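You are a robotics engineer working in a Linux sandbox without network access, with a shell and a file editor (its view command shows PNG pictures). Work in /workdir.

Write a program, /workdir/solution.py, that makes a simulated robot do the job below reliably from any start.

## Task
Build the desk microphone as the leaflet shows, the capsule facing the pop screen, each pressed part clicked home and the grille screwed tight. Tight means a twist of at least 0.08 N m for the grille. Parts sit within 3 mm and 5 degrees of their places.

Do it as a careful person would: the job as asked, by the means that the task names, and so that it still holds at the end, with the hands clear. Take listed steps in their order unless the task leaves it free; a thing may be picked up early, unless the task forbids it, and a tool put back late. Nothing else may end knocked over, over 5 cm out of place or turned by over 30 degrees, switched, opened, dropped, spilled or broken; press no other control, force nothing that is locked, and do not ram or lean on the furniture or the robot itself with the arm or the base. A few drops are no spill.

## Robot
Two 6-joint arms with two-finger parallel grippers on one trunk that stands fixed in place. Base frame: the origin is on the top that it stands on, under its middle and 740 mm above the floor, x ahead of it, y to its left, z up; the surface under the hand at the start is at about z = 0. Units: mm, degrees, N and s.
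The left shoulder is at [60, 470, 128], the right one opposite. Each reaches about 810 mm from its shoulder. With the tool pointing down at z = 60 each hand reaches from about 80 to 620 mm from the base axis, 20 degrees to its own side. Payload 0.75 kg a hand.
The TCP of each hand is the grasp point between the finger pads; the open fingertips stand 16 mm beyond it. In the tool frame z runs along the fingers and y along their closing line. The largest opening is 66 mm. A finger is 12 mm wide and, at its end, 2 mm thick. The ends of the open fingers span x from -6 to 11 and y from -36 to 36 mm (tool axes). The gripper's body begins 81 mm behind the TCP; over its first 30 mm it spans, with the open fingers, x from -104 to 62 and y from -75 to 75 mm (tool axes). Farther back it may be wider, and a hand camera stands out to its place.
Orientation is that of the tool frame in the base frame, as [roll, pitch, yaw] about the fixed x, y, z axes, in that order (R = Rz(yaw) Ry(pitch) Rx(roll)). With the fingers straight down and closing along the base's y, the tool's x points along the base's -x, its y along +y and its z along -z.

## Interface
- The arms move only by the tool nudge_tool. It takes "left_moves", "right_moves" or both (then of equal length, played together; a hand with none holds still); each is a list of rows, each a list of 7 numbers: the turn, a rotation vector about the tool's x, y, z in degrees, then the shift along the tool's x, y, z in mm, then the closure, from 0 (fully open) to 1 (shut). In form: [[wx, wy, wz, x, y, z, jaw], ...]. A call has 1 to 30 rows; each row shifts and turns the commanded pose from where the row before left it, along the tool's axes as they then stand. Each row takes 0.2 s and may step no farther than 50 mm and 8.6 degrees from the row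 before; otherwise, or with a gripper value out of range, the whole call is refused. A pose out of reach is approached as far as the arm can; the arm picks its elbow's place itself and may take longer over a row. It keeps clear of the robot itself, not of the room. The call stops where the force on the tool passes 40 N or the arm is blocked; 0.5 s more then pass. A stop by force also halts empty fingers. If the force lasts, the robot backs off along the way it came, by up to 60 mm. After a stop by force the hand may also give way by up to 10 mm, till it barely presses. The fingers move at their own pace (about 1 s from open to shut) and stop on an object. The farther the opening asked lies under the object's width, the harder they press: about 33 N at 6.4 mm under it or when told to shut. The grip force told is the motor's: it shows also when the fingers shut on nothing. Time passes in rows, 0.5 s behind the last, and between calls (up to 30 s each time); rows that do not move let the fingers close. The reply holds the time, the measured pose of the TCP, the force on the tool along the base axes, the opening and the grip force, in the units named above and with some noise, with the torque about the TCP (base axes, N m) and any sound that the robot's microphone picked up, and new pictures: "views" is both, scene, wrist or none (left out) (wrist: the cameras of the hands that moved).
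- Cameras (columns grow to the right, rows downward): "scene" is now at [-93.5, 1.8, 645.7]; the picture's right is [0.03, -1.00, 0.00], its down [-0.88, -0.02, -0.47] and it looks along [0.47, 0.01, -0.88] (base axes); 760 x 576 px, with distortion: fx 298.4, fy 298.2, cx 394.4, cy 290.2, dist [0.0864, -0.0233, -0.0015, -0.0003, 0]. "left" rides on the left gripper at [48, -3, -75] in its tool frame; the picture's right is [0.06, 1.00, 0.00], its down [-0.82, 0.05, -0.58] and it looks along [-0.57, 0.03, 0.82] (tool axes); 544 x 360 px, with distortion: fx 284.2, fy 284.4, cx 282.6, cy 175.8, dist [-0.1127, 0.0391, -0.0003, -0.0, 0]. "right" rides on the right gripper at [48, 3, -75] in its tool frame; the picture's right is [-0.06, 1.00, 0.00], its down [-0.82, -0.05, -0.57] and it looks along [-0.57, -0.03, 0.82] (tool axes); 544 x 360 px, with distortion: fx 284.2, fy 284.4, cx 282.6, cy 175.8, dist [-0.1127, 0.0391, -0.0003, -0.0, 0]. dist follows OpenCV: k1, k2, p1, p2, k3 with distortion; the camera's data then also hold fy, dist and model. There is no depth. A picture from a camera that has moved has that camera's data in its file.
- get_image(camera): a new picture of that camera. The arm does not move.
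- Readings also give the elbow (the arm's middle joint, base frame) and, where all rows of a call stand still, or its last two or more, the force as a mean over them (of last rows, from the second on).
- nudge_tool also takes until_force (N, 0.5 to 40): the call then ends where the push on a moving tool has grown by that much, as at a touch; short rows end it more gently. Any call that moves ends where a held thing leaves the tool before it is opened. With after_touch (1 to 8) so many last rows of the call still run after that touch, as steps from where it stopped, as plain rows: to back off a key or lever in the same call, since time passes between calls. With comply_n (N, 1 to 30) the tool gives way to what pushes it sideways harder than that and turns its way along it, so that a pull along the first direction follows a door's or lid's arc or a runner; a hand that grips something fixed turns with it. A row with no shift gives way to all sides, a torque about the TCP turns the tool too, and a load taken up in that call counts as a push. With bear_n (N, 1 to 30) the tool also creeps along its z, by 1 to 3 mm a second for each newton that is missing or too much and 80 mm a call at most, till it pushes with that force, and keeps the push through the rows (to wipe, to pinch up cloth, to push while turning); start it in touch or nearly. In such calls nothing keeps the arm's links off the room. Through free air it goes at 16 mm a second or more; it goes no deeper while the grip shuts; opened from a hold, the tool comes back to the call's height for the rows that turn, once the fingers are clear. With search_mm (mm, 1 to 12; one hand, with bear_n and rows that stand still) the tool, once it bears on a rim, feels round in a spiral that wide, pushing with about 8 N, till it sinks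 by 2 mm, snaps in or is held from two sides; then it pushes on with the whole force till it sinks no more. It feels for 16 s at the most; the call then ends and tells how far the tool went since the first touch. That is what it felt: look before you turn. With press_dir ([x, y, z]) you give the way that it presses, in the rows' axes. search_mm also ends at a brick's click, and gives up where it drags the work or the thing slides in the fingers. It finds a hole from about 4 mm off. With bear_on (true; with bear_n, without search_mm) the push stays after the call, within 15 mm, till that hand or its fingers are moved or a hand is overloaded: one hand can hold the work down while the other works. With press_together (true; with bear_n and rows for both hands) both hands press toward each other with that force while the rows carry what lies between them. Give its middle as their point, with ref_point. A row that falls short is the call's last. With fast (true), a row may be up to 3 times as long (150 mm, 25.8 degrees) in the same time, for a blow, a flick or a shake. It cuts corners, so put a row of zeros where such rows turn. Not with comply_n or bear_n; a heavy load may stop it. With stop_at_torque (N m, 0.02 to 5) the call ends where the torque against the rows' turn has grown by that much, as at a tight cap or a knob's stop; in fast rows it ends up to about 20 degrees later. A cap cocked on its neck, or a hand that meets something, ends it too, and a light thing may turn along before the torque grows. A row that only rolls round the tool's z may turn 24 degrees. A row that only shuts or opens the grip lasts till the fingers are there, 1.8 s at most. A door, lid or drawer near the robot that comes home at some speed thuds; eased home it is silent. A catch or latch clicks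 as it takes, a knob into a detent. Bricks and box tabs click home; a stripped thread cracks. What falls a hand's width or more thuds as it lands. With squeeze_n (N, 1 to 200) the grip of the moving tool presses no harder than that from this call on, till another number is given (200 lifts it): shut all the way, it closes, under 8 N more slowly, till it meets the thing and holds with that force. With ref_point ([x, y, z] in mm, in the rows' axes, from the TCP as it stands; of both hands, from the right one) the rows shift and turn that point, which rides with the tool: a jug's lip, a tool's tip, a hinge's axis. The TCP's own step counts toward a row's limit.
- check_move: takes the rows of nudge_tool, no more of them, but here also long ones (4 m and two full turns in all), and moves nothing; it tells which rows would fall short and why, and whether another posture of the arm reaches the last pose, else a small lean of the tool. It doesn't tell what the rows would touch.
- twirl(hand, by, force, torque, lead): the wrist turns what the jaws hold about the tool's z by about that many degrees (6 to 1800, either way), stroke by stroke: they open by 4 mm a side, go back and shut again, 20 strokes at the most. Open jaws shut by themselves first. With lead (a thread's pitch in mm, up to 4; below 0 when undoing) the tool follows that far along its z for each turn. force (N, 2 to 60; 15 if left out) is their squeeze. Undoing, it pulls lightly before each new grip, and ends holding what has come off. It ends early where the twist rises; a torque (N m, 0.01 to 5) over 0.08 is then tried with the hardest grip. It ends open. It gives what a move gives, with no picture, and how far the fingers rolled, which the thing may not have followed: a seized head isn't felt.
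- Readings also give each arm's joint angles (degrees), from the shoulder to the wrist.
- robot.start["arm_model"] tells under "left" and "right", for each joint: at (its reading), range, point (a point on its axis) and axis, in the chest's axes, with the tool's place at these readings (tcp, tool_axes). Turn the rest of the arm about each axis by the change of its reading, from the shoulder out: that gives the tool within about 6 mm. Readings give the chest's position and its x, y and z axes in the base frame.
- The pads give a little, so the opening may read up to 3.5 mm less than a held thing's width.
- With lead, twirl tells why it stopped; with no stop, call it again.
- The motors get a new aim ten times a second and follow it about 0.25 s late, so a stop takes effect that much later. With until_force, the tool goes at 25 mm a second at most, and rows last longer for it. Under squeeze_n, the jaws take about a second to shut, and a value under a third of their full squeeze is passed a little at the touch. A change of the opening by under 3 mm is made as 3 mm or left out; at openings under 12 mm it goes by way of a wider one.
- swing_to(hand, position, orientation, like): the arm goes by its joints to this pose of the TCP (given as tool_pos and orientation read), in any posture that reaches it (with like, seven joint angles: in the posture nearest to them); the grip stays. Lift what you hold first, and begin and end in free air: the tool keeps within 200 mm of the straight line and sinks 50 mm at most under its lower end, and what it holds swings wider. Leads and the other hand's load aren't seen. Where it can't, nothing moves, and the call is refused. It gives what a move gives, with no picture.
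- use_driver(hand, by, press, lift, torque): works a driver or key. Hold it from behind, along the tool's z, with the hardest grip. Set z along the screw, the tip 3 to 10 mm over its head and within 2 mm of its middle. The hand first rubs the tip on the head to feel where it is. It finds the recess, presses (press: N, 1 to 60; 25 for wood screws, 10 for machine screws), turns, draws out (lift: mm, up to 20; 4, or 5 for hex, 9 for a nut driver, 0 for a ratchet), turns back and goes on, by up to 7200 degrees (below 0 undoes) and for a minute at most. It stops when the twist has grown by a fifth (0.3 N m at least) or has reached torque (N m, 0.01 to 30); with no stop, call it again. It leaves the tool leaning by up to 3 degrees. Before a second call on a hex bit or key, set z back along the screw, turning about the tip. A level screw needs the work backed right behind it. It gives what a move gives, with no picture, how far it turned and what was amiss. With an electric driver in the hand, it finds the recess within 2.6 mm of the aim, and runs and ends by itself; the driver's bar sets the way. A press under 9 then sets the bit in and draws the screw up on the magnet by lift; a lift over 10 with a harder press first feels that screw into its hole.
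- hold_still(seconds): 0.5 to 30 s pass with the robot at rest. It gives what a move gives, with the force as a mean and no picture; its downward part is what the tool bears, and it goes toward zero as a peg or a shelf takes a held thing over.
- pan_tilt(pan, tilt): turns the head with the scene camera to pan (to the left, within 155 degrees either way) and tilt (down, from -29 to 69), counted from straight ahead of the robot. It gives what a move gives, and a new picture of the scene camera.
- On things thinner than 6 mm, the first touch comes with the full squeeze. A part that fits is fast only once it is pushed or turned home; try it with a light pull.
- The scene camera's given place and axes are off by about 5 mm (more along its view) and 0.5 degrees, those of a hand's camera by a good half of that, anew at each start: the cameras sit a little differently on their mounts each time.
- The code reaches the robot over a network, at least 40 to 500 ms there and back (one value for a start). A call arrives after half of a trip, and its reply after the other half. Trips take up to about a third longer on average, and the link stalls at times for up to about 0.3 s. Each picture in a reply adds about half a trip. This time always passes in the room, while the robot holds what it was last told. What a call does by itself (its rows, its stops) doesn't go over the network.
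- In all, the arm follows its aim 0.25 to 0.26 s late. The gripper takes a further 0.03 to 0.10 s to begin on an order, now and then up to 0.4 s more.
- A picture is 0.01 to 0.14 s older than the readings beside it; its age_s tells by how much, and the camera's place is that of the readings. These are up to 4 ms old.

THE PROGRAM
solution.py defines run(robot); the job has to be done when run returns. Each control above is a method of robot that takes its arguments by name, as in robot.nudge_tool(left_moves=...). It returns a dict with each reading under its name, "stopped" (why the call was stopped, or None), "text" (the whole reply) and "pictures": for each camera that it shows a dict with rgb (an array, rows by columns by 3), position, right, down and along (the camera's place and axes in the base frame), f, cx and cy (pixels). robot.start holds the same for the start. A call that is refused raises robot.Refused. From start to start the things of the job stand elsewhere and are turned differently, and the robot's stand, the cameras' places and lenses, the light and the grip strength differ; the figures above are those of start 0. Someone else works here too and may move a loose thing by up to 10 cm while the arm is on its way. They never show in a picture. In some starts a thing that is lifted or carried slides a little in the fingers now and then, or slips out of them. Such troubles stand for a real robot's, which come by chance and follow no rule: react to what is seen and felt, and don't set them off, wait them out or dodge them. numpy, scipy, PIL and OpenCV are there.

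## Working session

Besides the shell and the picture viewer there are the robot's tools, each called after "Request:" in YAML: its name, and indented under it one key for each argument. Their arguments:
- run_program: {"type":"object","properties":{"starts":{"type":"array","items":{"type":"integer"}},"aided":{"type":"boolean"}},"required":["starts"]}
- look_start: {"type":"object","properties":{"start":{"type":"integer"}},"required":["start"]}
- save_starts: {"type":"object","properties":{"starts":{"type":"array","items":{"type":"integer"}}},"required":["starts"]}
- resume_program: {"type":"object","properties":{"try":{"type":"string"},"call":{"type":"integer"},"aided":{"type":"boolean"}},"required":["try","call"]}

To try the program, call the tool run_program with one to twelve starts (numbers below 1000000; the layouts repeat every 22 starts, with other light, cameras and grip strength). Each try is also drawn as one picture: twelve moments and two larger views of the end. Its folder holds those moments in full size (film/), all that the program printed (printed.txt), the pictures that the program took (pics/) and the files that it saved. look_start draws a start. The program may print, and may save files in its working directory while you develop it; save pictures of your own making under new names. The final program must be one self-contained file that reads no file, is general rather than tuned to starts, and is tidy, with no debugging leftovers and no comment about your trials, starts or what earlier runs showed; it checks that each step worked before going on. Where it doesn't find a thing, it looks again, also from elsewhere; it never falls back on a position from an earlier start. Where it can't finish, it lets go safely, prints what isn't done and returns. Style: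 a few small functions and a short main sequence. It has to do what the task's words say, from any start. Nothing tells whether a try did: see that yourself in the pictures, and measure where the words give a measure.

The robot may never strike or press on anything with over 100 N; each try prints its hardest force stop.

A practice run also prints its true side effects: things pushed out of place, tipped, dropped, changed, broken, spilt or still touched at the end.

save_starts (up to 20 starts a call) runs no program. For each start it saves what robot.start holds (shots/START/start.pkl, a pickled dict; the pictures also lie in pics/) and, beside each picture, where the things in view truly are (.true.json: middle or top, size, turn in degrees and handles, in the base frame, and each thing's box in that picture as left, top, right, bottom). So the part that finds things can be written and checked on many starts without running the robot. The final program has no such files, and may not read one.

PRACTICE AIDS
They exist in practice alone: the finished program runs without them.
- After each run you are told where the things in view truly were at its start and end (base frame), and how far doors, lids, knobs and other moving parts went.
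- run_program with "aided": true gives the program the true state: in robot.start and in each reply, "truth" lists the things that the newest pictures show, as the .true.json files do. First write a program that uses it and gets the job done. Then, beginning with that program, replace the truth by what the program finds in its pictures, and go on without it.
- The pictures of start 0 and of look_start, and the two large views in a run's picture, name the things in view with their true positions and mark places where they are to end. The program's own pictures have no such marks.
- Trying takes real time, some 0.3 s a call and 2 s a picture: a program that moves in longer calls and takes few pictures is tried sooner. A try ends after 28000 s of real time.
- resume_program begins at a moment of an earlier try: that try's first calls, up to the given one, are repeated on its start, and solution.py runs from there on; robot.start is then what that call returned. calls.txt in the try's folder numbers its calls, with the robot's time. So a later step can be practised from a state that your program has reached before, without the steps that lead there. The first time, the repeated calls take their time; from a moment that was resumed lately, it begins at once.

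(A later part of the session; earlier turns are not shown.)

```bash
cd /workdir && cat src/50_belief.py src/60_arm.py src/70_bench.py
```

```text
# ---------------------------------------------------------------- what is known, and how well

class Belief:
    """One Kalman filter over the errors of the arms and the spots of the things."""

    NOISE = np.diag(np.array([0.15, 0.15, 0.1, 0.25, 0.25, 0.3]) ** 2)

    def __init__(self):
        self.mean, self.covariance = np.zeros(0), np.zeros((0, 0))

    def unknown(self, value, sigma):
        index = len(self.mean) + np.arange(len(sigma))
        self.mean = np.r_[self.mean, value]
        self.covariance = np.pad(self.covariance, (0, len(sigma)))
        self.covariance[index, index] = np.square(sigma)
        return Unknown(self, index)

    def predict(self, model, unknowns):
        """The pose that model() gives, how it depends on the unknowns, and its covariance."""
        T, J = model(), np.zeros((6, len(self.mean)))
        for k in np.concatenate([u.index for u in unknowns]):
            self.mean[k] += 0.01
            J[:, k] = between(T, model()) / 0.01
            self.mean[k] -= 0.01
        return T, J, J @ self.covariance @ J.T + self.NOISE

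    def learn(self, model, unknowns, seen, covariance):
        """Takes in that the predicted pose, sharpened by a picture, has become seen."""
        before = self.mean.copy()
        for _ in range(3):
            T, J, S = self.predict(model, unknowns)
            gain = self.covariance @ J.T @ inv(S)
            self.mean = before + gain @ (between(T, seen) + J @ (self.mean - before))
        self.covariance = self.covariance - gain @ (S - covariance) @ gain.T


class Unknown:
    def __init__(self, belief, index):
        self.belief, self.index = belief, index

    @property
    def value(self):
        return self.belief.mean[self.index]

    @property
    def sigma(self):
        return np.sqrt(self.belief.covariance[self.index, self.index])

    def reset(self, value, sigma):
        self.belief.mean[self.index] = value
        self.belief.covariance[self.index] = self.belief.covariance[:, self.index] = 0
        self.loosen(sigma)

    def loosen(self, sigma):
        self.belief.covariance[self.index, self.index] += np.square(sigma)


# ---------------------------------------------------------------- an arm

UPPER_ARM, FOREARM, HAND = np.array([59.6, 0, 300]), 300, 199.8
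LOWEST, HIGHEST = np.array([-165, -98, 22, -168, 12, -168]), np.array([165, 66, 172, 168, 121, 168])
PARKED = np.array([0, -14, 90, 0, 104, 0.0])
PLAY = np.array([0.16, 0.9, 0.35, 0.08, 0.25, 0.2])  # how far friction keeps a moving joint behind its command
STIFFNESS = np.array([300, 300, 300, 60, 120, 60])  # N m per radian
LIGHT, HARD = 12, 31  # N: the push that slides a part on, and the one that clicks it home
MOUNTS = {'left': [-28.07, -26.48, 83.6, 48, -3, -75], 'right': [-26.9, -28.55, 90.16, 48, 3, -75]}
FINGER_BALLS = np.array([[1.5, 1, 15, 1], [7.5, 1, 15, 1], [4, 2.5, 9, 4], [3, 4.5, 0, 7], [2, 9, -18, 11],
                         [0, 14, -42, 17], [0, 17, -66, 20]])
HAND_BALLS = np.array([[0, -55, -100, 24], [0, -20, -102, 26], [0, 20, -102, 26], [0, 55, -100, 24],
                       [46, -9, -90, 17], [46, 9, -90, 17], [-48, 0, -112, 24], [-78, 0, -116, 26],
                       [-102, 0, -120, 26], [0, 0, -135, 36], [0, 0, -170, 33], [0, 0, -200, 33]])


def drawn_in(joints):
    """The posture that faces the same way with the hand drawn in as when parked."""
    return PARKED + joints * [1, 0, 0, 0, 0, 1]


class Arm:
    """Moves one arm by its joints. Poses are true ones: the readings corrected by the calibration."""

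    def __init__(self, robot, side, belief):
        self.robot, self.side, self.sign = robot, side, {'left': -1, 'right': 1}[side]
        self.shoulder = np.array([60, -470 * self.sign, 128.0])
        self.offsets = belief.unknown(np.zeros(6), [2, 2, 2.5, 4, 4, 4])
        self.flange = belief.unknown([0, 0, 0, -1, 0, -1], [0.3, 0.3, 0.3, 0.7, 0.5, 0.7])
        self.mount = twist(np.array(MOUNTS[side]))
        self.jaw, self.slack, self.clicked = 0.0, np.zeros(6), False  # slack: the command less the reading
        self.load, self.held, self.width = None, None, 0  # what it holds, its pose in the tool and its width
        self.read(robot.start)

    # kinematics

    def links(self, joints):
        """The frames of the forearm and of the tool."""
        q1, q2, q3, q4, q5, q6 = np.moveaxis(joints * [self.sign, 1, 1, self.sign, 1, self.sign], -1, 0)
        forearm = pose(self.shoulder) @ turn(Z, q1) @ turn(Y, q2) @ pose(UPPER_ARM) @ turn(Y, q3)
        return forearm, forearm @ shift(z=FOREARM) @ turn(Z, q4) @ turn(Y, q5) @ turn(Z, q6) @ shift(z=HAND)

    def angles(self, T):
        """The inverse of links, with the elbow up and the wrist bent down."""
        x, y, z = np.moveaxis(T[..., :3, 3] - HAND * T[..., :3, 2] - self.shoulder, -1, 0)
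        upper, far, crank = np.linalg.norm(UPPER_ARM), np.sqrt(x * x + y * y + z * z), heading(UPPER_ARM[::-2])
        elbow = np.arccos(np.clip((far ** 2 - upper ** 2 - FOREARM ** 2) / (2 * upper * FOREARM), -1, 1))
        q1, q3 = heading((x, y)), np.degrees(elbow) + crank
        q2 = heading((z, np.hypot(x, y))) - heading((upper + FOREARM * np.cos(elbow), FOREARM * np.sin(elbow))) - crank
        M = np.moveaxis(turn(Y, -q2 - q3) @ turn(Z, -q1) @ T, (-2, -1), (0, 1))
        q4, q5, q6 = heading(M[:, 2]), np.degrees(np.arccos(M[2, 2].clip(-1, 1))), heading((-M[2, 0], M[2, 1]))
        return np.stack([self.sign * q1, q2, q3, self.sign * q4, q5, self.sign * q6], -1)

    def tool(self, joints=None):
        joints = self.joints if joints is None else joints
        return self.links(joints + self.offsets.value)[1] @ twist(self.flange.value)

    def camera(self):
        return self.tool() @ self.mount

    def solve(self, T):
        return self.angles(T @ inv(twist(self.flange.value))) - self.offsets.value

    def strain(self, joints):
        """A cost that grows toward the joints' limits and is infinite beyond them."""
        room = np.minimum(joints - LOWEST, HIGHEST - joints)
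        room[..., 2] = np.minimum(room[..., 2], room[..., 2] + self.offsets.value[2])
        cost = 3 * (np.maximum(1 - room / 20, 0) ** 2).sum(-1) + ((joints[..., [3, 5]] / [70, 200]) ** 2).sum(-1)
        wrist = apply(self.links(joints)[0], [FOREARM * Z])[..., 0, :] - self.shoulder
        ahead = (wrist * turn(Z, self.sign * joints[..., 0])[..., :3, 0]).sum(-1)
        return np.where((room.min(-1) > 0) & (ahead > 70), cost, np.inf)

    def balls(self, joints, opening, load=np.zeros((0, 3))):
        """Centres and radii of balls that fill the arm and cover the points of its load."""
        fingers = FINGER_BALLS + [0, opening / 2, 0, 0]
        hand = np.vstack([fingers, fingers * [1, -1, 1, 1], HAND_BALLS, np.c_[load, np.zeros(len(load))]])
        forearm = apply(self.links(joints + self.offsets.value)[0], np.outer(np.arange(0, FOREARM, 43), Z))
        return np.concatenate([apply(self.tool(joints), hand[:, :3]), forearm], -2), np.r_[hand[:, 3], [35] * 7]

    def lever(self, point):
        """How a point that rides with the tool moves with each joint, in mm per degree."""
        here = apply(self.tool(), [point])
        return (apply(self.tool(self.joints + 0.01 * np.eye(6)), [point]) - here)[:, 0].T / 0.01

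    # readings and moves

    def read(self, reply):
        axes = Rotation.from_euler('xyz', reply[self.side + '_orientation'], degrees=True).as_matrix()
        self.joints = self.angles(pose(reply[self.side + '_tool_pos'], axes))
        self.force = np.array(reply[self.side + '_contact_force'])
        self.opening, self.reply = reply[self.side + '_opening'], reply
        self.clicked |= 'snap' in reply.get('heard', '')
        return reply

    def picture(self):
        self.command([self.joints + self.slack], views='wrist')
        picture = Picture(self.reply['pictures'][self.side])
        picture.camera = self.camera()
        picture.mask_fingers(inv(self.mount), self.opening)
        return picture

    def find_mount(self):
        """Places the camera by the edges of the fingers in its picture."""
        picture = Picture(self.robot.start['pictures'][self.side])
        edges = [Wire([(c[k], c[k + 1]) for c in finger_corners(self.opening) for k in (0, 2, 3)])]
        prior, covariance = inv(self.mount), np.diag(np.array([0.3, 0.3, 0.3, 4, 4, 4]) ** 2)
        fits = [picture.refine(edges, prior @ shift(*v), prior, covariance, (8, 5, 3, 2, 1.5))
                for v in itertools.product((-4, 0, 4), (-3, 0, 3), (-4, 0, 4))]
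        self.mount = inv(max(fits, key=lambda f: f[0])[1])

    def rows(self, commands):
        poses = self.links(np.array(commands))[1]
        return [[*between(a, b).tolist(), self.jaw] for a, b in zip(poses, poses[1:])]

    def barred(self, path):
        """The places on a path, from 0 to 1, where the robot says that it would fall short."""
        picks = np.linspace(len(path) - 1, 0, min(len(path), 30)).round().astype(int)[::-1]
        rows = self.rows([self.joints + self.slack, *path[picks]])
        text = self.robot.check_move(**{self.side + '_moves': rows})['text']
        short = re.search(r'fall short: row ([\d, ]+)', text)
        return [int(row) / len(picks) for row in short[1].split(',')] if short else []

    def command(self, commands, **options):
        """Plays joint commands; tells whether they ran to their end."""
        path = [self.joints + self.slack]
        for goal in commands:
            path.extend(self.pace(path[-1], goal, 45))
        for k in range(0, len(path) - 1, 30):
            batch = path[k:k + 31]
            self.read(self.robot.nudge_tool(**{self.side + '_moves': self.rows(batch)}, **options))
            stopped = self.reply['stopped'] or 'out of reach' in self.reply['text']
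            self.slack = np.zeros(6) if stopped else batch[-1] - self.joints
            if self.load and ('left the tool' in str(stopped) or self.opening < 0.6 * self.width):
                part, self.load = self.load, None
                part.astray = True
                raise Trouble(f'the {part.name} slipped out of the fingers')
            if stopped:
                return False
        return True

    def follow(self, path):
        """Goes through free air along a path of joint angles, leading each joint by its play."""
        steps = np.diff([self.joints, *path], axis=0)
        leads, lead = [], self.slack.clip(-PLAY, PLAY)
        for step in steps:
            lead = np.where(abs(step) > 0.03, PLAY * np.sign(step), lead)
            leads.append(lead)
        before = self.joints
        if not self.command([self.joints + leads[0], *(np.array(path) + leads)]):
            raise Trouble(f'the {self.side} arm was stopped: {self.reply["stopped"] or "out of reach"}')
        ran = (abs(self.joints - before) > 0.3) & (abs(steps[-1]) > 0.1)
        self.slack = np.where(ran, lead, self.slack.clip(-PLAY, PLAY))

    def pace(self, a, b, step=36):
        """The joint angles on the way from a to b, a row apart."""
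        tools = self.links(np.linspace(a, b, 9))[1]
        turned, shifted = 8 * np.max([np.linalg.norm(between(A, B).reshape(2, 3), axis=1)
                                      for A, B in zip(tools, tools[1:])], 0)
        return np.linspace(a, b, int(max(5.5 * turned, shifted) / step) + 2)[1:]

    def line(self, target, step=12):
        """Moves the tool in a straight line."""
        start = self.tool()
        way = between(start, target)
        count = int(max(np.linalg.norm(way[:3]) / 4, np.linalg.norm(way[3:]) / step)) + 1
        path = self.solve(np.array([start @ twist(way * (k + 1) / count) for k in range(count)]))
        if abs(path - path.clip(LOWEST, HIGHEST)).max() > 5 or abs(np.diff([self.joints, *path], axis=0)).max() > 25:
            raise Trouble(f'the {self.side} arm does not reach far enough')
        self.follow(path)

    def settle(self, target, point=PAD, tolerance=0.6, away=Z):
        """Brings a point that rides with the tool to where the target pose has it.

        The joints stick, so every try backs away and comes in by the same stroke, aimed anew by the last miss.
        It ends where it touches something.
        """
        goal = self.solve(target)
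        back = self.solve(pose(10 * away) @ target) - goal
        play = PLAY * np.where(back > -0.01, 1, -1)
        aim = goal - play
        for gain in (1, 0.6, 0.6, 0.5, 0.5, 0.5, 0.5, 0):
            stroke = [aim + share * back for share in (1, 0.5, 0.15, 0, 0)]
            if not self.command([self.joints + play, *[aim + back + 2.4 * play] * 2, *stroke]):
                raise Trouble(f'the {self.side} arm was stopped')
            miss = (apply(target, [point]) - apply(self.tool(), [point]))[0]
            miss -= 0.6 * (miss @ away) * away
            askew = angle_between(self.tool(), target)
            if max(np.linalg.norm(miss), askew / 1.5) < tolerance or np.linalg.norm(self.force) > LIGHT:
                return
            aim = aim + gain * (goal - self.joints)

    def press(self, point, depth, firm=-np.inf, beyond=3.5):
        """Lowers a point that rides with the tool by depth, or a little beyond, and gives what is left of depth.

        It ends at a click or at a light resistance, but within firm of the depth it pushes hard.
        """
        def height():
            return apply(self.tool(), [point])[0, 2]

        start, top = self.links(self.joints + self.slack)[1], height()
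        sunk, push, step, self.clicked = 0, 0, 2.5, False
        for _ in range(50):
            limit = HARD if depth - sunk < firm else LIGHT
            spent = push > 1.6 * limit or self.force[2] > (limit if push > 4 else HARD)
            if spent or self.clicked or sunk > depth + beyond:
                break
            spring = np.degrees(np.degrees(self.lever(point)[2]) / 1000 * -push / STIFFNESS)
            if not self.command([self.angles(shift(z=-sunk - step) @ start) + spring]):
                break
            gained = top - height() - sunk
            sunk += gained
            push = push + 4 if gained < 0.35 * step else max(push - 2.5 * max(gained - step, 0), 0)
            step = np.clip(min(1.5 * gained, (depth - sunk) / 2), 2, 7)
        return depth - sunk

    def relax(self):
        """Takes the spring out of the joints, bit by bit as long as they still push."""
        for _ in range(8):
            if self.force[2] > 5:
                self.command([self.joints + self.slack * max(1 - 0.8 / (abs(self.slack).max() + 1e-6), 0)])
        self.slack = self.slack.clip(-PLAY, PLAY)
        self.command([self.joints])

    def grip(self, opening, **options):
        self.jaw = float(np.clip(1 - opening / WIDEST, 0, 1))
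        self.read(self.robot.nudge_tool(**{self.side + '_moves': [[0] * 6 + [self.jaw]]}, **options))


# ---------------------------------------------------------------- the bench

POLE = [Solid(116, 0, 14), Solid(92, 0, 82), Solid(44, 0, 700, shift(12) @ turn(Y, -15))]
BASE = [Solid(210, 0, 80), Solid(140, 80, 160)]
WALL = [Solid((3000, 300), 0, 900, shift(y=270))]  # what may stand behind the leaflet
RAISES = np.array([[0, a, b, 0, -a - b, 0] for a in (0, -5, -12, -22, -36, -50) for b in (0, -10, -25, -45, 15, 35)])
LIFTS = np.array([shift(z=up) for up in (0, 40, 100, 200)])
RETREATS = np.array([shift(z=-back) for back in (0, 40, 100)])
STEPS = np.array(list(itertools.product(*[(-2, 0, 2)] * 3, *[(-4, 0, 4)] * 2, [0])))


def ways_out(arm, joints, gaps, climbs):
    """Postures near the given one: raised, drawn back, and in so many small steps toward wider gaps."""
    tools = LIFTS[:, None] @ arm.tool(joints) @ RETREATS
    postures = [*joints + RAISES[1:], *arm.solve(tools.reshape(-1, 4, 4)[1:])]
    for _ in range(climbs):
        options = joints + STEPS
        joints = options[(gaps(options) - 3 * arm.strain(options).clip(0, 99)).argmax()]
        postures.append(joints)
    return np.clip(postures, LOWEST + 1, HIGHEST - 1)


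class Bench:
    """The two arms and all that stands between them."""

    def __init__(self, robot):
        self.robot, self.belief = robot, Belief()
        self.arms = [Arm(robot, side, self.belief) for side in ('left', 'right')]
        self.foot, self.rack, self.leaflet, self.parts = make_foot(), make_rack(), make_leaflet(), make_parts()
        self.loose = [self.foot, self.leaflet, self.rack, *sorted(self.parts, key=Thing.plainness)]
        self.standing = []  # the things whose places are known
        for thing in self.loose:
            thing.spot = self.belief.unknown(np.zeros(6), np.zeros(6))

    def put(self, thing, rest, spot, sigma):
        """Notes that a thing stands at a spot: x, y, yaw and, unless it lies flat on the table, lift and lean."""
        thing.rest = rest
        thing.spot.reset([*spot, 0, 0, 0][:6], [*sigma, 0, 0, 0][:6])
        if thing not in self.standing:
            self.standing.append(thing)

    def place(self, thing, T, rest, sigma):
        """Notes that a thing was found at T, resting in that way."""
        spot = T @ inv(rest)
        free_turn = len(thing.turns) > 2 and abs(rest[2, 2]) > 0.9
        self.put(thing, rest, [*spot[:2, 3], heading(spot[:, 0]), spot[2, 3]], [sigma, sigma, 0 if free_turn else 4])

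    def lose(self, part):
        """Notes that a part is not where it was thought to be, and may lie any way up."""
        part.astray = True
        if part in self.standing:
            self.standing.remove(part)

    def leave(self, thing, T):
        """Notes that a thing was let go at T."""
        middle = apply(T, thing.points()).mean(0)
        self.put(thing, shift(*-middle) @ T, [*middle[:2], 0, middle[2]], [1.5, 1.5, 1.5, 1.5, 2, 2])

    def join(self, part):
        """Notes that a part is now one with the foot."""
        self.loose.remove(part)
        self.standing.remove(part)
        self.foot.fitted += tuple(moved(part.shape, part.seat))

    def seat(self, part, T):
        """Of the poses in which a part may sit on the foot, the nearest to T."""
        seats = part.seat @ turn(Z, part.turns)
        return seats[angle_between(self.foot.pose() @ seats, T).argmin()]

    def seated(self, part):
        """Whether a part stands on its seat, or so little above it as it does before it is made fast."""
        if part not in self.standing:
            return False
        miss = between(self.foot.pose() @ self.seat(part, part.pose()), part.pose())
        return np.linalg.norm(miss[:2]) < 6 and np.linalg.norm(miss[3:5]) < 4 and abs(miss[5]) < part.play + 1

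    def holder(self):
        return next((arm for arm in self.arms if arm.load), None)

    def other(self, arm):
        return self.arms[arm is self.arms[0]]

    def fixed(self):
        return POLE + [solid for arm in self.arms for solid in moved(BASE, shift(*arm.shoulder[:2]))]

    def solids(self, skip=()):
        return [solid for thing in self.standing if thing not in skip
                for solid in moved(thing.solids(), thing.pose()) if not solid.mark]

    # keeping clear

    def clearance(self, arm, joints, opening, load=np.zeros((0, 3)), skip=(), tips=0):
        """The smallest gap between the arm and the things, for each of the postures.

        The fingertips and the load count as that much farther from the table as tips says.
        """
        centres, radii = arm.balls(joints, opening, load)
        gap = centres[..., 2] + tips * (radii < 12)
        wall = moved(WALL, self.leaflet.pose()) if self.leaflet in self.standing else []
        for solid in self.fixed() + wall + self.solids(skip):
            gap = np.minimum(gap, solid.distance(centres))
        return (gap - radii).min(-1)

    def apart(self, arm, joints, opening, load=np.zeros((0, 3))):
        """The smallest gap between the arm in these postures and the other one as it stands."""
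        other = self.other(arm)
        (a, ra), (b, rb) = arm.balls(joints, opening, load), other.balls(other.joints, other.opening)
        return (np.linalg.norm(a[..., None, :] - b, axis=-1) - ra[:, None] - rb).min((-1, -2))

    def route(self, arm, goal, margin=25, climbs=0):
        """A path of joint angles to the goal that keeps clear, by way of raised or drawn back postures where needed."""
        load = apply(arm.held, arm.load.points()) if arm.load else np.zeros((0, 3))
        ends = np.array([arm.joints, goal])

        def gaps(path):
            return np.minimum(self.clearance(arm, path, arm.opening, load), self.apart(arm, path, arm.opening, load))

        def clear(path):
            away = np.linalg.norm(arm.tool(path)[:, None, :3, 3] - arm.tool(ends)[:, :3, 3], axis=-1)
            return gaps(path) >= np.minimum((tight + 0.15 * away).min(1), margin)

        tight = np.minimum(gaps(ends) - 1.5, margin)
        vias = np.vstack([PARKED, *(ways_out(arm, end, gaps, climbs) for end in ends)])
        nodes = np.vstack([ends, vias[np.isfinite(arm.strain(vias)) & clear(vias)]])
        lengths, known, refusals = np.linalg.norm(nodes - nodes[:, None], axis=-1) + 5, set(), 0
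        while refusals < 15:
            total, onward = dijkstra(lengths, indices=1, return_predecessors=True)
            if np.isinf(total[0]):
                break
            legs = [(0, onward[0])]
            while legs[-1][1] != 1:
                legs.append((legs[-1][1], onward[legs[-1][1]]))
            for a, b in sorted(set(legs) - known, key=min):
                if not clear(np.linspace(nodes[a], nodes[b], int(abs(nodes[a] - nodes[b]).max() / 1.5) + 2)).all():
                    break
                known.add((a, b))
            else:
                paths = [arm.pace(nodes[a], nodes[b]) for a, b in legs]
                path = np.vstack(paths)
                barred = arm.barred(path)
                if not barred:
                    return path
                a, b = legs[np.searchsorted(np.cumsum([len(part) for part in paths]), barred[0] * len(path) - 0.5)]
                refusals += 1
            lengths[a, b] = lengths[b, a] = np.inf
        if margin > 8:
            return self.route(arm, goal, margin / 2 if climbs else margin, 20)
        raise Trouble(f'the {arm.side} arm finds no clear way')

    def park(self, arm):
        if abs(arm.joints - PARKED)[:3].max() > 15:
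            arm.follow(self.route(arm, PARKED))

    def go(self, arm, target, margin=25):
        self.park(self.other(arm))
        arm.follow(self.route(arm, arm.solve(target), margin))

    # looking

    def look(self, arm, thing, picture=None, needed=SEEN):
        """Fits a standing thing in the hand's picture and learns from it; tells whether it is there."""
        picture = picture or arm.picture()
        arm.offsets.loosen([0.03] * 6)
        unknowns = [arm.offsets, arm.flange, thing.spot]

        def model():
            return inv(arm.camera()) @ thing.pose()

        cover = moved(self.solids([thing]), inv(arm.camera()))
        cover += moved(arm.load.shape, inv(arm.mount) @ arm.held) if arm.load else []
        prior, _, covariance = self.belief.predict(model, unknowns)
        quality, seen, covariance = thing.fit(picture, prior, covariance, cover)
        if quality < needed:
            return False
        if thing.slot:  # a turn about its own axis says nothing about the arm
            thing.rest = thing.rest @ turn(Z, between(prior, seen)[2])
        self.belief.learn(model, unknowns, seen, covariance)
        return True

    def viewpoints(self, arm, point, distance, thing, margin):
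        """Clear tool poses, with their costs, that show the point past the fingertips: easy and new ones first."""
        sight = turn(Y, -16)[:3, 2] * distance + arm.mount[:3, 3]
        poses = np.array([pose(point) @ turn(Z, a) @ turn(Y, 106 + slope) @ pose(-sight)
                          for a in ANY_TURN for slope in (53, 68, 83)])
        joints = arm.solve(poses)
        cost = arm.strain(joints) + abs(joints - arm.joints).max(-1) / 60
        cost += np.where(self.clearance(arm, joints, arm.opening) < margin, np.inf, 0)
        for T in thing.views if thing else ():
            cost += 4 * np.maximum(1 - angle_between(T, poses) / 80, 0)
        sights = np.linspace((poses @ arm.mount)[:, :3, 3], point, 25)
        for solid in self.fixed() + self.solids([thing]):
            cost += 3 * (solid.distance(sights).min(0) < 12)
        return [(cost[k], poses[k]) for k in np.argsort(cost) if np.isfinite(cost[k])]
```

```bash
cd /workdir && cat src/75_finding.py src/80_plans.py
```

```text
# ---------------------------------------------------------------- finding things in a picture

GRID = 3  # mm between the places that are tried
PLACES = np.stack(np.meshgrid(np.arange(-360, 660, GRID), np.arange(-540, 540, GRID), [0.0]), -1)[:, :, 0]
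LIKELY, SURE = 0.2, 0.3  # the scores from which a find is worth a closer look, and is taken without one
HEAD_VIEWS = (0, 69), (0, 45), (50, 65), (-50, 65), (150, 65)


def oddness(means, tint):
    """How unlike a tint the means of Picture.tints are; about 1 is still the same."""
    looks = np.concatenate([means[..., :3], np.sqrt(abs(means[..., 3:4] - means[..., :1] ** 2))], -1)
    return np.linalg.norm((looks - tint) / ([0.3, 0.08, 0.1, 0.15] + np.abs(tint) * [0.25, 0.5, 0.6, 0.2]), axis=-1)


def box_sum(image, mm):
    return cv2.boxFilter(image, -1, (int(mm / GRID) | 1,) * 2, normalize=False)


class Search:
    """The search for one thing in one picture.

    Colours and bare table round about tell where to try, the outline tells whether it is there.
    In a hand's picture it keeps to the surroundings of the aim, the point that was looked at.
    """

    def __init__(self, bench, picture, thing, aim=None):
        self.bench, self.picture, self.thing, self.aim, self.view = bench, picture, thing, aim, inv(picture.camera)
        self.others = others = bench.fixed() + bench.solids([thing, *bench.parts] if thing is bench.rack else [thing])
        self.cover, self.places = moved(others, self.view), PLACES.copy()
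        plates = moved(bench.foot.shape[:1], bench.foot.pose()) if bench.foot in bench.standing and thing.astray else []
        for plate in plates:
            self.places[plate.distance(PLACES + 10 * Z) < 0, 2] = PLATE
        screens = [solid for solid in others if not any((solid.frame == plate.frame).all() for plate in plates)]
        self.open = picture.free * (1 - self.shade(screens))
        near = self.pixels(PLACES[np.linalg.norm(PLACES - [200, 0, 0], axis=-1) < 330])
        u, v = near[picture.shows(near)].round().astype(int).T
        table = self.open[v, u] * (1 - self.shade(plates)[v, u]) > 0
        self.tints = picture.tints((v[table], u[table]) if table.sum() > 100 else picture.free > 0)
        grey = np.exp(-((self.tints[..., :3] / np.float32([0.9, 0.16, 0.16])) ** 2).sum(-1) ** 2)
        smooth = 1 - cv2.dilate(picture.edge_maps().max(0), np.ones((2, 2))) ** 10
        self.bare = np.maximum(grey, self.shade(plates)) * smooth

    def shade(self, solids):
        return cv2.dilate(self.picture.silhouette(solids, self.view), np.ones((5, 5))).astype(np.float32)

    def pixels(self, points):
        seen = apply(self.view, points.reshape(-1, 3))
        return np.where(seen[:, 2:] > 40, self.picture.project(seen), -9).reshape(*points.shape[:-1], 2)

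    def span(self, T, mm):
        """How many pixels so many mm are at T."""
        return int(mm * self.picture.lens[0, 0] / np.linalg.norm((self.view @ T)[:3, 3])) + 1

    def proposals(self, rest, count):
        """The places that suit the thing best."""
        size = np.ptp(apply(rest, self.thing.points()), axis=0)
        width, around = 0.9 * np.sqrt(size[0] * size[1]), size[:2].max() + 0.7 * size[2] + 6
        at = self.pixels(self.places + size[2] / 2 * Z).astype(np.float32)
        seen, tints, bare = (cv2.remap(image, at, None, cv2.INTER_LINEAR)
                             for image in (self.open, self.tints * self.open[..., None], self.bare * self.open))
        area = box_sum(seen, width) + 0.01
        rim, bare_rim = (box_sum(image, around + 24) - box_sum(image, around) + 5 for image in (seen, bare))
        odd = 0.6 * oddness(box_sum(tints, width) / area[..., None], self.thing.tint) + 2 * (1 - area / area.max()) ** 2
        odd += 2 * (1 - bare_rim / rim) + 3 * (box_sum(bare, width) / area) ** 2
        for place in self.thing.not_at:
            odd[np.linalg.norm(PLACES[..., :2] - place, axis=-1) < 25] = np.inf
        if self.aim is not None:
            aside = np.linalg.norm((PLACES - self.aim)[..., :2], axis=-1)
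            odd[aside > 180] = np.inf
            yield self.places[np.unravel_index(aside.argmin(), aside.shape)]
        for _ in range(count):
            row, column = np.unravel_index(odd.argmin(), odd.shape)
            if odd[row, column] < 3.3:
                yield self.places[row, column]
            cv2.circle(odd, (int(column), int(row)), int(0.9 * width / GRID), 9, -1)

    def rate(self, T, reach):
        """Slides the thing from T onto the edges near by: its score and its pose, at the same height."""
        shape, eye = [*self.thing.shape, *self.thing.grain], self.picture.camera[:3, 3]
        votes, seen = self.picture.slide(shape, self.view @ T, reach, self.cover)
        middle = self.thing.points().mean(0)
        before, after = apply(T, [middle])[0], apply(self.picture.camera @ seen, [middle])[0]
        return votes, pose(eye + (after - eye) * (before - eye)[2] / (after - eye)[2] - before) @ T

    def in_view(self, T):
        """The share of its outline that shows if the thing is at T."""
        seen, shape = self.view @ T, self.thing.shape
        return self.picture.trace(shape, seen, self.cover)[3].sum() / outline(shape, inv(seen)[:3, 3])[2].sum()

    def judge(self, T, reach=3):
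        """How surely the thing is at T, by its outline, its colours and what is round it, with that pose trimmed."""
        votes, T = self.rate(T, reach)
        inside = self.picture.silhouette(self.thing.shape, self.view @ T)
        rim = (cv2.dilate(inside, np.ones((15, 15))) - cv2.dilate(inside, np.ones((7, 7)))) * self.open
        if not inside.any() or votes <= 0:
            return 0, T
        odd = oddness(np.average(self.tints[inside > 0], 0, self.open[inside > 0] + 0.02), self.thing.tint)
        alone = ((rim * self.bare).sum() + 20) / (rim.sum() + 20)
        return votes * np.sqrt(self.in_view(T)) * np.exp(-odd ** 2 / 6) * (0.25 + 0.75 * alone), T

    def has_room(self, T, height):
        """Whether all else leaves room for the thing at T, at that height above its lowest point."""
        points = apply(T, self.thing.points())
        core = (0.7 * points + 0.3 * points.mean(0)) * [1, 1, 0] + (points[:, 2].min() + height) * Z
        return all(solid.distance(core).min() > 0 for solid in self.others)

    def on_table(self, rest):
        """Poses in which the thing may rest in that way."""
        radius = np.linalg.norm(np.ptp(apply(rest, self.thing.points())[:, :2], axis=0)) / 2
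        for place in self.proposals(rest, 3 if radius > 70 else 6):
            pixels = self.span(pose(place), radius)
            step = np.clip(300 / pixels, 8, 15)
            tries = [self.rate(T, int(0.6 * pixels) + 4) for T in self.turned(pose(place) @ rest, rest, step)]
            for _, T in sorted(tries, key=lambda t: -t[0])[:3]:
                finer = T @ inv(rest) @ turn(Z, step / 3 * np.arange(-2, 3)) @ rest
                yield max((self.rate(F, int(0.1 * pixels) + 2) for F in finer), key=lambda t: t[0])[1]

    def turned(self, T, rest, step):
        """All the different poses that come of turning the thing on the spot."""
        span = 360 / len(self.thing.turns) if abs(rest[2, 2]) > 0.9 else 360
        return T @ inv(rest) @ turn(Z, np.arange(0, span, step)) @ rest

    def finds(self):
        """What was found, the likeliest first: scores, poses, and the parts of the poses that are the rests."""
        bench, thing, upright = self.bench, self.thing, []
        if thing.berth is not None and bench.rack in bench.standing:
            upright += [T for T in bench.rack.pose() @ turn(Z, HALF_TURN) @ thing.berth if self.has_room(T, 25)]
        if thing.astray:
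            upright += [bench.foot.pose() @ thing.seat @ shift(z=z) for z in (1, thing.depth)]
        finds = [(*self.judge(T, self.span(T, 15)), shift(z=T[2, 3])) for T in upright
                 if all(np.linalg.norm(T[:2, 3] - place) > 25 for place in thing.not_at)]
        for rest in thing.rests():
            finds += [(*self.judge(T), rest) for T in self.on_table(rest) if self.has_room(T, 5)]
        if thing is bench.leaflet:
            finds = [(score, T, rest) for score, T, rest in finds if T[:3, 1] @ T[:3, 3] > 0]  # it faces the robot
        return sorted(finds, key=lambda find: -find[0] * (0.8 if lean(find[1]) > 150 else 1))

    def sharpen(self, T, rest):
        """In a close picture: the score and the pose of the best fit near T."""
        A = np.column_stack([between(rest, twist(v) @ rest) for v in np.eye(6)])
        covariance = A * np.square([0.3, 0.3, 5, 3, 3, 0.5]) @ A.T
        quality, seen, _ = self.thing.fit(self.picture, self.view @ T, covariance, self.cover, 6)
        T = self.picture.camera @ seen
        return np.sqrt(quality * self.judge(T, 1)[0]), T


def notice(bench, picture, thing, needed, aim=None):
    """Searches a picture for a thing and notes where it is; tells whether it was found."""
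    for score, T, rest in Search(bench, picture, thing, aim).finds()[:1]:
        if score > needed:
            bench.place(thing, T, rest, 6)
            thing.score = score if aim is None else 0
            return True
    return False


def still_there(bench, picture, thing):
    """Whether a picture from the head leaves no doubt that a thing is where it was."""
    if thing not in bench.standing:
        return False
    search = Search(bench, picture, thing)
    if search.in_view(thing.pose()) < 0.5 or (thing in bench.parts and bench.seated(thing)):
        return True
    before, thing.score = thing.score, search.judge(thing.pose(), 5)[0]
    return thing.score > max(0.7 * before, 0.15)


def head_picture(bench, pan, tilt):
    """A picture from the head, whose camera is set right by the foot once the hands have measured that."""
    picture = Picture(bench.robot.pan_tilt(pan=pan, tilt=tilt)['pictures']['scene'])
    if bench.foot in bench.standing and bench.foot.spot.sigma[0] < 4:
        score, T = Search(bench, picture, bench.foot).judge(bench.foot.pose(), 9)
        if score > max(0.8 * bench.foot.score, SURE):
            picture.camera[:3, 3] += (bench.foot.pose() - T)[:3, 3]
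    return picture


def survey(bench):
    """Parks the arms and turns the head until every loose thing is either where it was or found anew."""
    for arm in bench.arms:
        bench.park(arm)
    picture = functools.cache(lambda view: head_picture(bench, *view))
    held = [arm.load for arm in bench.arms]
    parts = [thing for thing in bench.loose if thing in bench.parts and thing not in held]
    for group in ([bench.foot, bench.leaflet, bench.rack], parts):
        missing = [thing for thing in group if not still_there(bench, picture(HEAD_VIEWS[0]), thing)]
        for view, needed in itertools.product(HEAD_VIEWS, (0.5, 0.4, SURE, LIKELY)):
            missing = [thing for thing in missing if not notice(
                bench, picture(view), thing, max(needed, SURE * (thing in (bench.foot, bench.rack))))]
    bench.standing = [thing for thing in bench.standing if thing not in missing]


def approach(bench, arms, point, distance, thing=None, margin=25):
    """Brings the camera of the handiest arm to look at a point, at a thing from a new side; gives that arm."""
    views = [(cost + np.linalg.norm(point - arm.shoulder) / 60, arm, T) for arm in arms
             for cost, T in bench.viewpoints(arm, point, distance, thing, margin)[:12]]
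    for _, arm, T in sorted(views, key=lambda view: view[0]):
        if permitted(bench, arm, T):
            if thing:
                thing.views += (T,)
            bench.go(arm, T, margin)
            return arm
    return None


def sweep(bench, parts):
    """Looks all over the table with the hands' cameras for those of the parts that the head does not see."""
    for aim in np.array(list(itertools.product((320, 60), (-330, -110, 110, 330), [0.0]))):
        missing = [part for part in parts if part not in bench.standing]
        arm = missing and approach(bench, bench.arms, aim, 320)
        if arm:
            picture = arm.picture()
            for part in missing:
                notice(bench, picture, part, SURE, aim)


def inspect(bench, part):
    """Looks closely at a part, from further sides while in doubt; tells whether it is there, or near by."""
    aim, searches, guesses = part.middle(), [], []
    for needed in (0.42, 0.25, LIKELY):
        arm = approach(bench, bench.arms, aim, 170 + np.ptp(part.points()) / 2, part)
        if arm is None:
            break
        search = Search(bench, arm.picture(), part, aim)
        searches.append(search)
        guesses += [(search.sharpen(T, rest)[1], rest) for _, T, rest in search.finds()[:6]]
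        scores = [np.mean([each.sharpen(*guess)[0] for each in searches]) for guess in guesses]
        if max(scores, default=0) > needed:
            bench.place(part, *guesses[np.argmax(scores)], 3)
            if bench.look(arm, part, search.picture):
                return True
    return False


def locate(bench, part):
    """Makes sure of where everything is, and of the foot and the part exactly."""
    survey(bench)
    if bench.foot.spot.sigma[0] > 4:
        arm = approach(bench, bench.arms, bench.foot.middle(), 260, bench.foot)
        if not (arm and bench.look(arm, bench.foot)):
            raise Trouble('the foot is not where it seemed to be')
    if bench.holder() or (bench.seated(part) and not part.astray):
        return
    sweep(bench, [part])
    if part not in bench.standing:
        part.astray, part.not_at = True, ()
        raise Trouble(f'the {part.name} is nowhere to be seen')
    seemed = part.middle()[:2]
    if not inspect(bench, part):
        part.not_at += (seemed,)
        bench.standing.remove(part)
        raise Trouble(f'the {part.name} is not where it seemed to be')


# ---------------------------------------------------------------- choosing grasps

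BACK_OFF = 45  # how far behind a grasp the hand stops to look
HOVER = 18  # how far above everything a part is brought over its seat
FINGER_FACE = np.linspace(np.linspace([-0.5, 0, 15], [9.2, 0, 15], 9), np.linspace([-15, 0, -25], [17, 0, -25], 9), 11)


def fits_hand(part, grasp):
    """Whether a part in this grasp is clear of the hand's body, and of the fingers but for where they pinch it."""
    faces = FINGER_FACE.reshape(-1, 3) + Y * (grasp.width / 2 + 0.7)
    points = apply(grasp.pose, np.vstack([HAND_BALLS[:, :3], faces, faces * [1, -1, 1]]))
    needed = np.r_[HAND_BALLS[:, 3] + 6, np.zeros(2 * len(faces))]
    return all((solid.distance(points) > needed).all() for solid in part.shape)


def holds(bench, part, T, grasps, lift=25, support=None):
    """The ways to hold a part at T, coming from behind and going up by lift: {(arm, grasp): [(cost, tool), ...]}."""
    found = {}
    for arm, grasp in itertools.product(bench.arms, grasps):
        for tool in T @ turn(Z, part.turns) @ grasp.pose:
            if tool[2, 2] < 0.1 and np.linalg.norm(tool[:3, 3] - HAND * tool[:3, 2] - arm.shoulder) < 610:
                found.setdefault((arm, grasp.opening), []).append((grasp, tool))
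    ways = {}
    for (arm, opening), options in found.items():
        tools = np.array([tool for _, tool in options])
        joints = arm.solve(np.array([tools, tools @ shift(z=-BACK_OFF), shift(z=lift) @ tools]))
        cost = arm.strain(joints).max(0) + np.where(np.ptp(joints, axis=0).max(-1) < 40, 0, np.inf)
        cost += 12 * np.maximum((tools @ arm.mount)[:, 2, 2] + 0.4, 0)  # a camera that looks up misses the table
        which = np.isfinite(cost)
        touch = bench.clearance(arm, joints[:, which], opening, skip=[part]).min(0)
        room = bench.clearance(arm, joints[:, which], opening, skip=[part, support], tips=20).min(0)
        cost[which] += np.where(touch > -0.5, 16 * np.maximum(1 - room / 22, 0) ** 3, np.inf)
        for k in np.argsort(cost)[:np.isfinite(cost).sum()]:
            ways.setdefault((arm, options[k][0]), []).append((cost[k], tools[k]))
    return ways


@dataclass
class Carry:
    cost: float
    arm: Arm
    grasp: Grasp
    start: np.ndarray  # the tool's pose at the pick
    goal: np.ndarray  # and where it lets go
    tip: float = None  # how the part is to rest on the table; None: it goes to its seat


def carries(starts, goals, tip=None):
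    """The ways for one hand to get from the starts to the goals, the easiest first."""
    found = []
    for arm, grasp in [key for key in starts if key in goals]:
        for (a, start), (b, goal) in itertools.product(starts[arm, grasp][:4], goals[arm, grasp][:3]):
            swing = abs(arm.solve(start) - arm.solve(goal)).max() / 200
            found.append(Carry((grasp.cost if tip is None else 0) + a + b + swing, arm, grasp, start, goal, tip))
    return sorted(found, key=lambda carry: carry.cost)


def permitted(bench, arm, tool):
    """Whether the robot lets the hand come to this pose, and a little beyond, without meeting its own body."""
    bench.park(bench.other(arm))
    around = arm.solve(np.array([shift(x, y) @ tool for x, y in ((4, 0), (0, 4), (-4, 0), (0, -4))]))
    stops = arm.joints, drawn_in(arm.joints), drawn_in(around[0]), around[0]
    path = np.vstack([*(np.linspace(a, b, 8)[1:] for a, b in zip(stops, stops[1:])), around])
    return max(arm.barred(path), default=0) < 0.85


def first_permitted(bench, ways):
    known = {}
    for way in itertools.takewhile(lambda _: len(known) < 120, sorted(ways, key=lambda way: way.cost)):
        for tool in (way.start, way.goal):
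            if (way.arm, tool.tobytes()) not in known:
                known[way.arm, tool.tobytes()] = permitted(bench, way.arm, tool)
            if not known[way.arm, tool.tobytes()]:
                break
        else:
            return way
    return None


def free_places(bench, part, tip):
    """Poses on the table, well clear of all else, where a part could be laid: the handiest first."""
    rest, solids = part.resting(tip), bench.fixed() + bench.solids([part])
    yaws = (0,) if tip in (0, 180) else range(0, 360, 30)
    spots = np.array(list(itertools.product(range(60, 361, 20), range(-320, 321, 20), [15])))
    room = np.min([solid.distance(spots) for solid in solids], 0)
    merit, places = np.minimum(room, 90) - np.linalg.norm(spots - [220, 0, 0], axis=1) / 8, []
    while len(places) < 8 * len(yaws) and merit.max() > -np.inf:
        spot = spots[merit.argmax()]
        merit[np.linalg.norm(spots - spot, axis=1) < 70] = -np.inf
        places += [shift(*spot[:2]) @ turn(Z, yaw) @ rest for yaw in yaws]
    return [T for T in places if min(solid.distance(apply(T, part.points())).min() for solid in solids) > 15]


def relays(bench, part, tips, starts, seats):
    """The ways to lay a part on the table in the first of the tips from which its seat can be reached."""
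    found = []
    for tip in tips:
        for T in free_places(bench, part, tip):
            there = holds(bench, part, T, dict.fromkeys(grasp for _, grasp in [*starts, *seats]))
            onward = carries(there, seats) if part.turn_shows(tip) else []
            for way in carries(starts, there, tip)[:4]:
                way.cost += onward[0].cost + 4 if onward else 40 + tip
                found.append(way)
        if any(way.cost < 40 for way in found):
            break
    return found


def plan(bench, part, handicap=0):
    """The next carry: straight to the seat, else to a place on the table from which the seat is easier to reach.

    The handicap counts against the straight way.
    """
    seating, spare = ([grasp for grasp in group if fits_hand(part, grasp)] for group in (part.grasps, part.spare))
    holder = bench.holder()
    if holder:
        seating.append(Grasp(inv(holder.held), holder.width, handicap))
        starts = {(holder, seating[-1]): [(0, holder.tool())]}
    else:
        starts = holds(bench, part, part.pose(), seating + spare, support=bench.rack)
    seats = holds(bench, part, bench.foot.pose() @ part.seat, seating, part.depth + part.above + HOVER, bench.foot)
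    straight = carries(starts, seats) if handicap < np.inf and part.turn_shows(lean(part.pose())) else []
    best = first_permitted(bench, straight)
    if best and best.cost < 9:
        return best
    best = first_permitted(bench, relays(bench, part, sorted(part.tips), starts, seats) + [best] * bool(best))
    for tip in (70, 50, 25, 0) if holder else ():  # as flat as the hand can lay it
        best = best or first_permitted(bench, relays(bench, part, [tip], starts, {}))
    if best is None:
        raise Trouble(f'no hand can take the {part.name} further')
    return best
```

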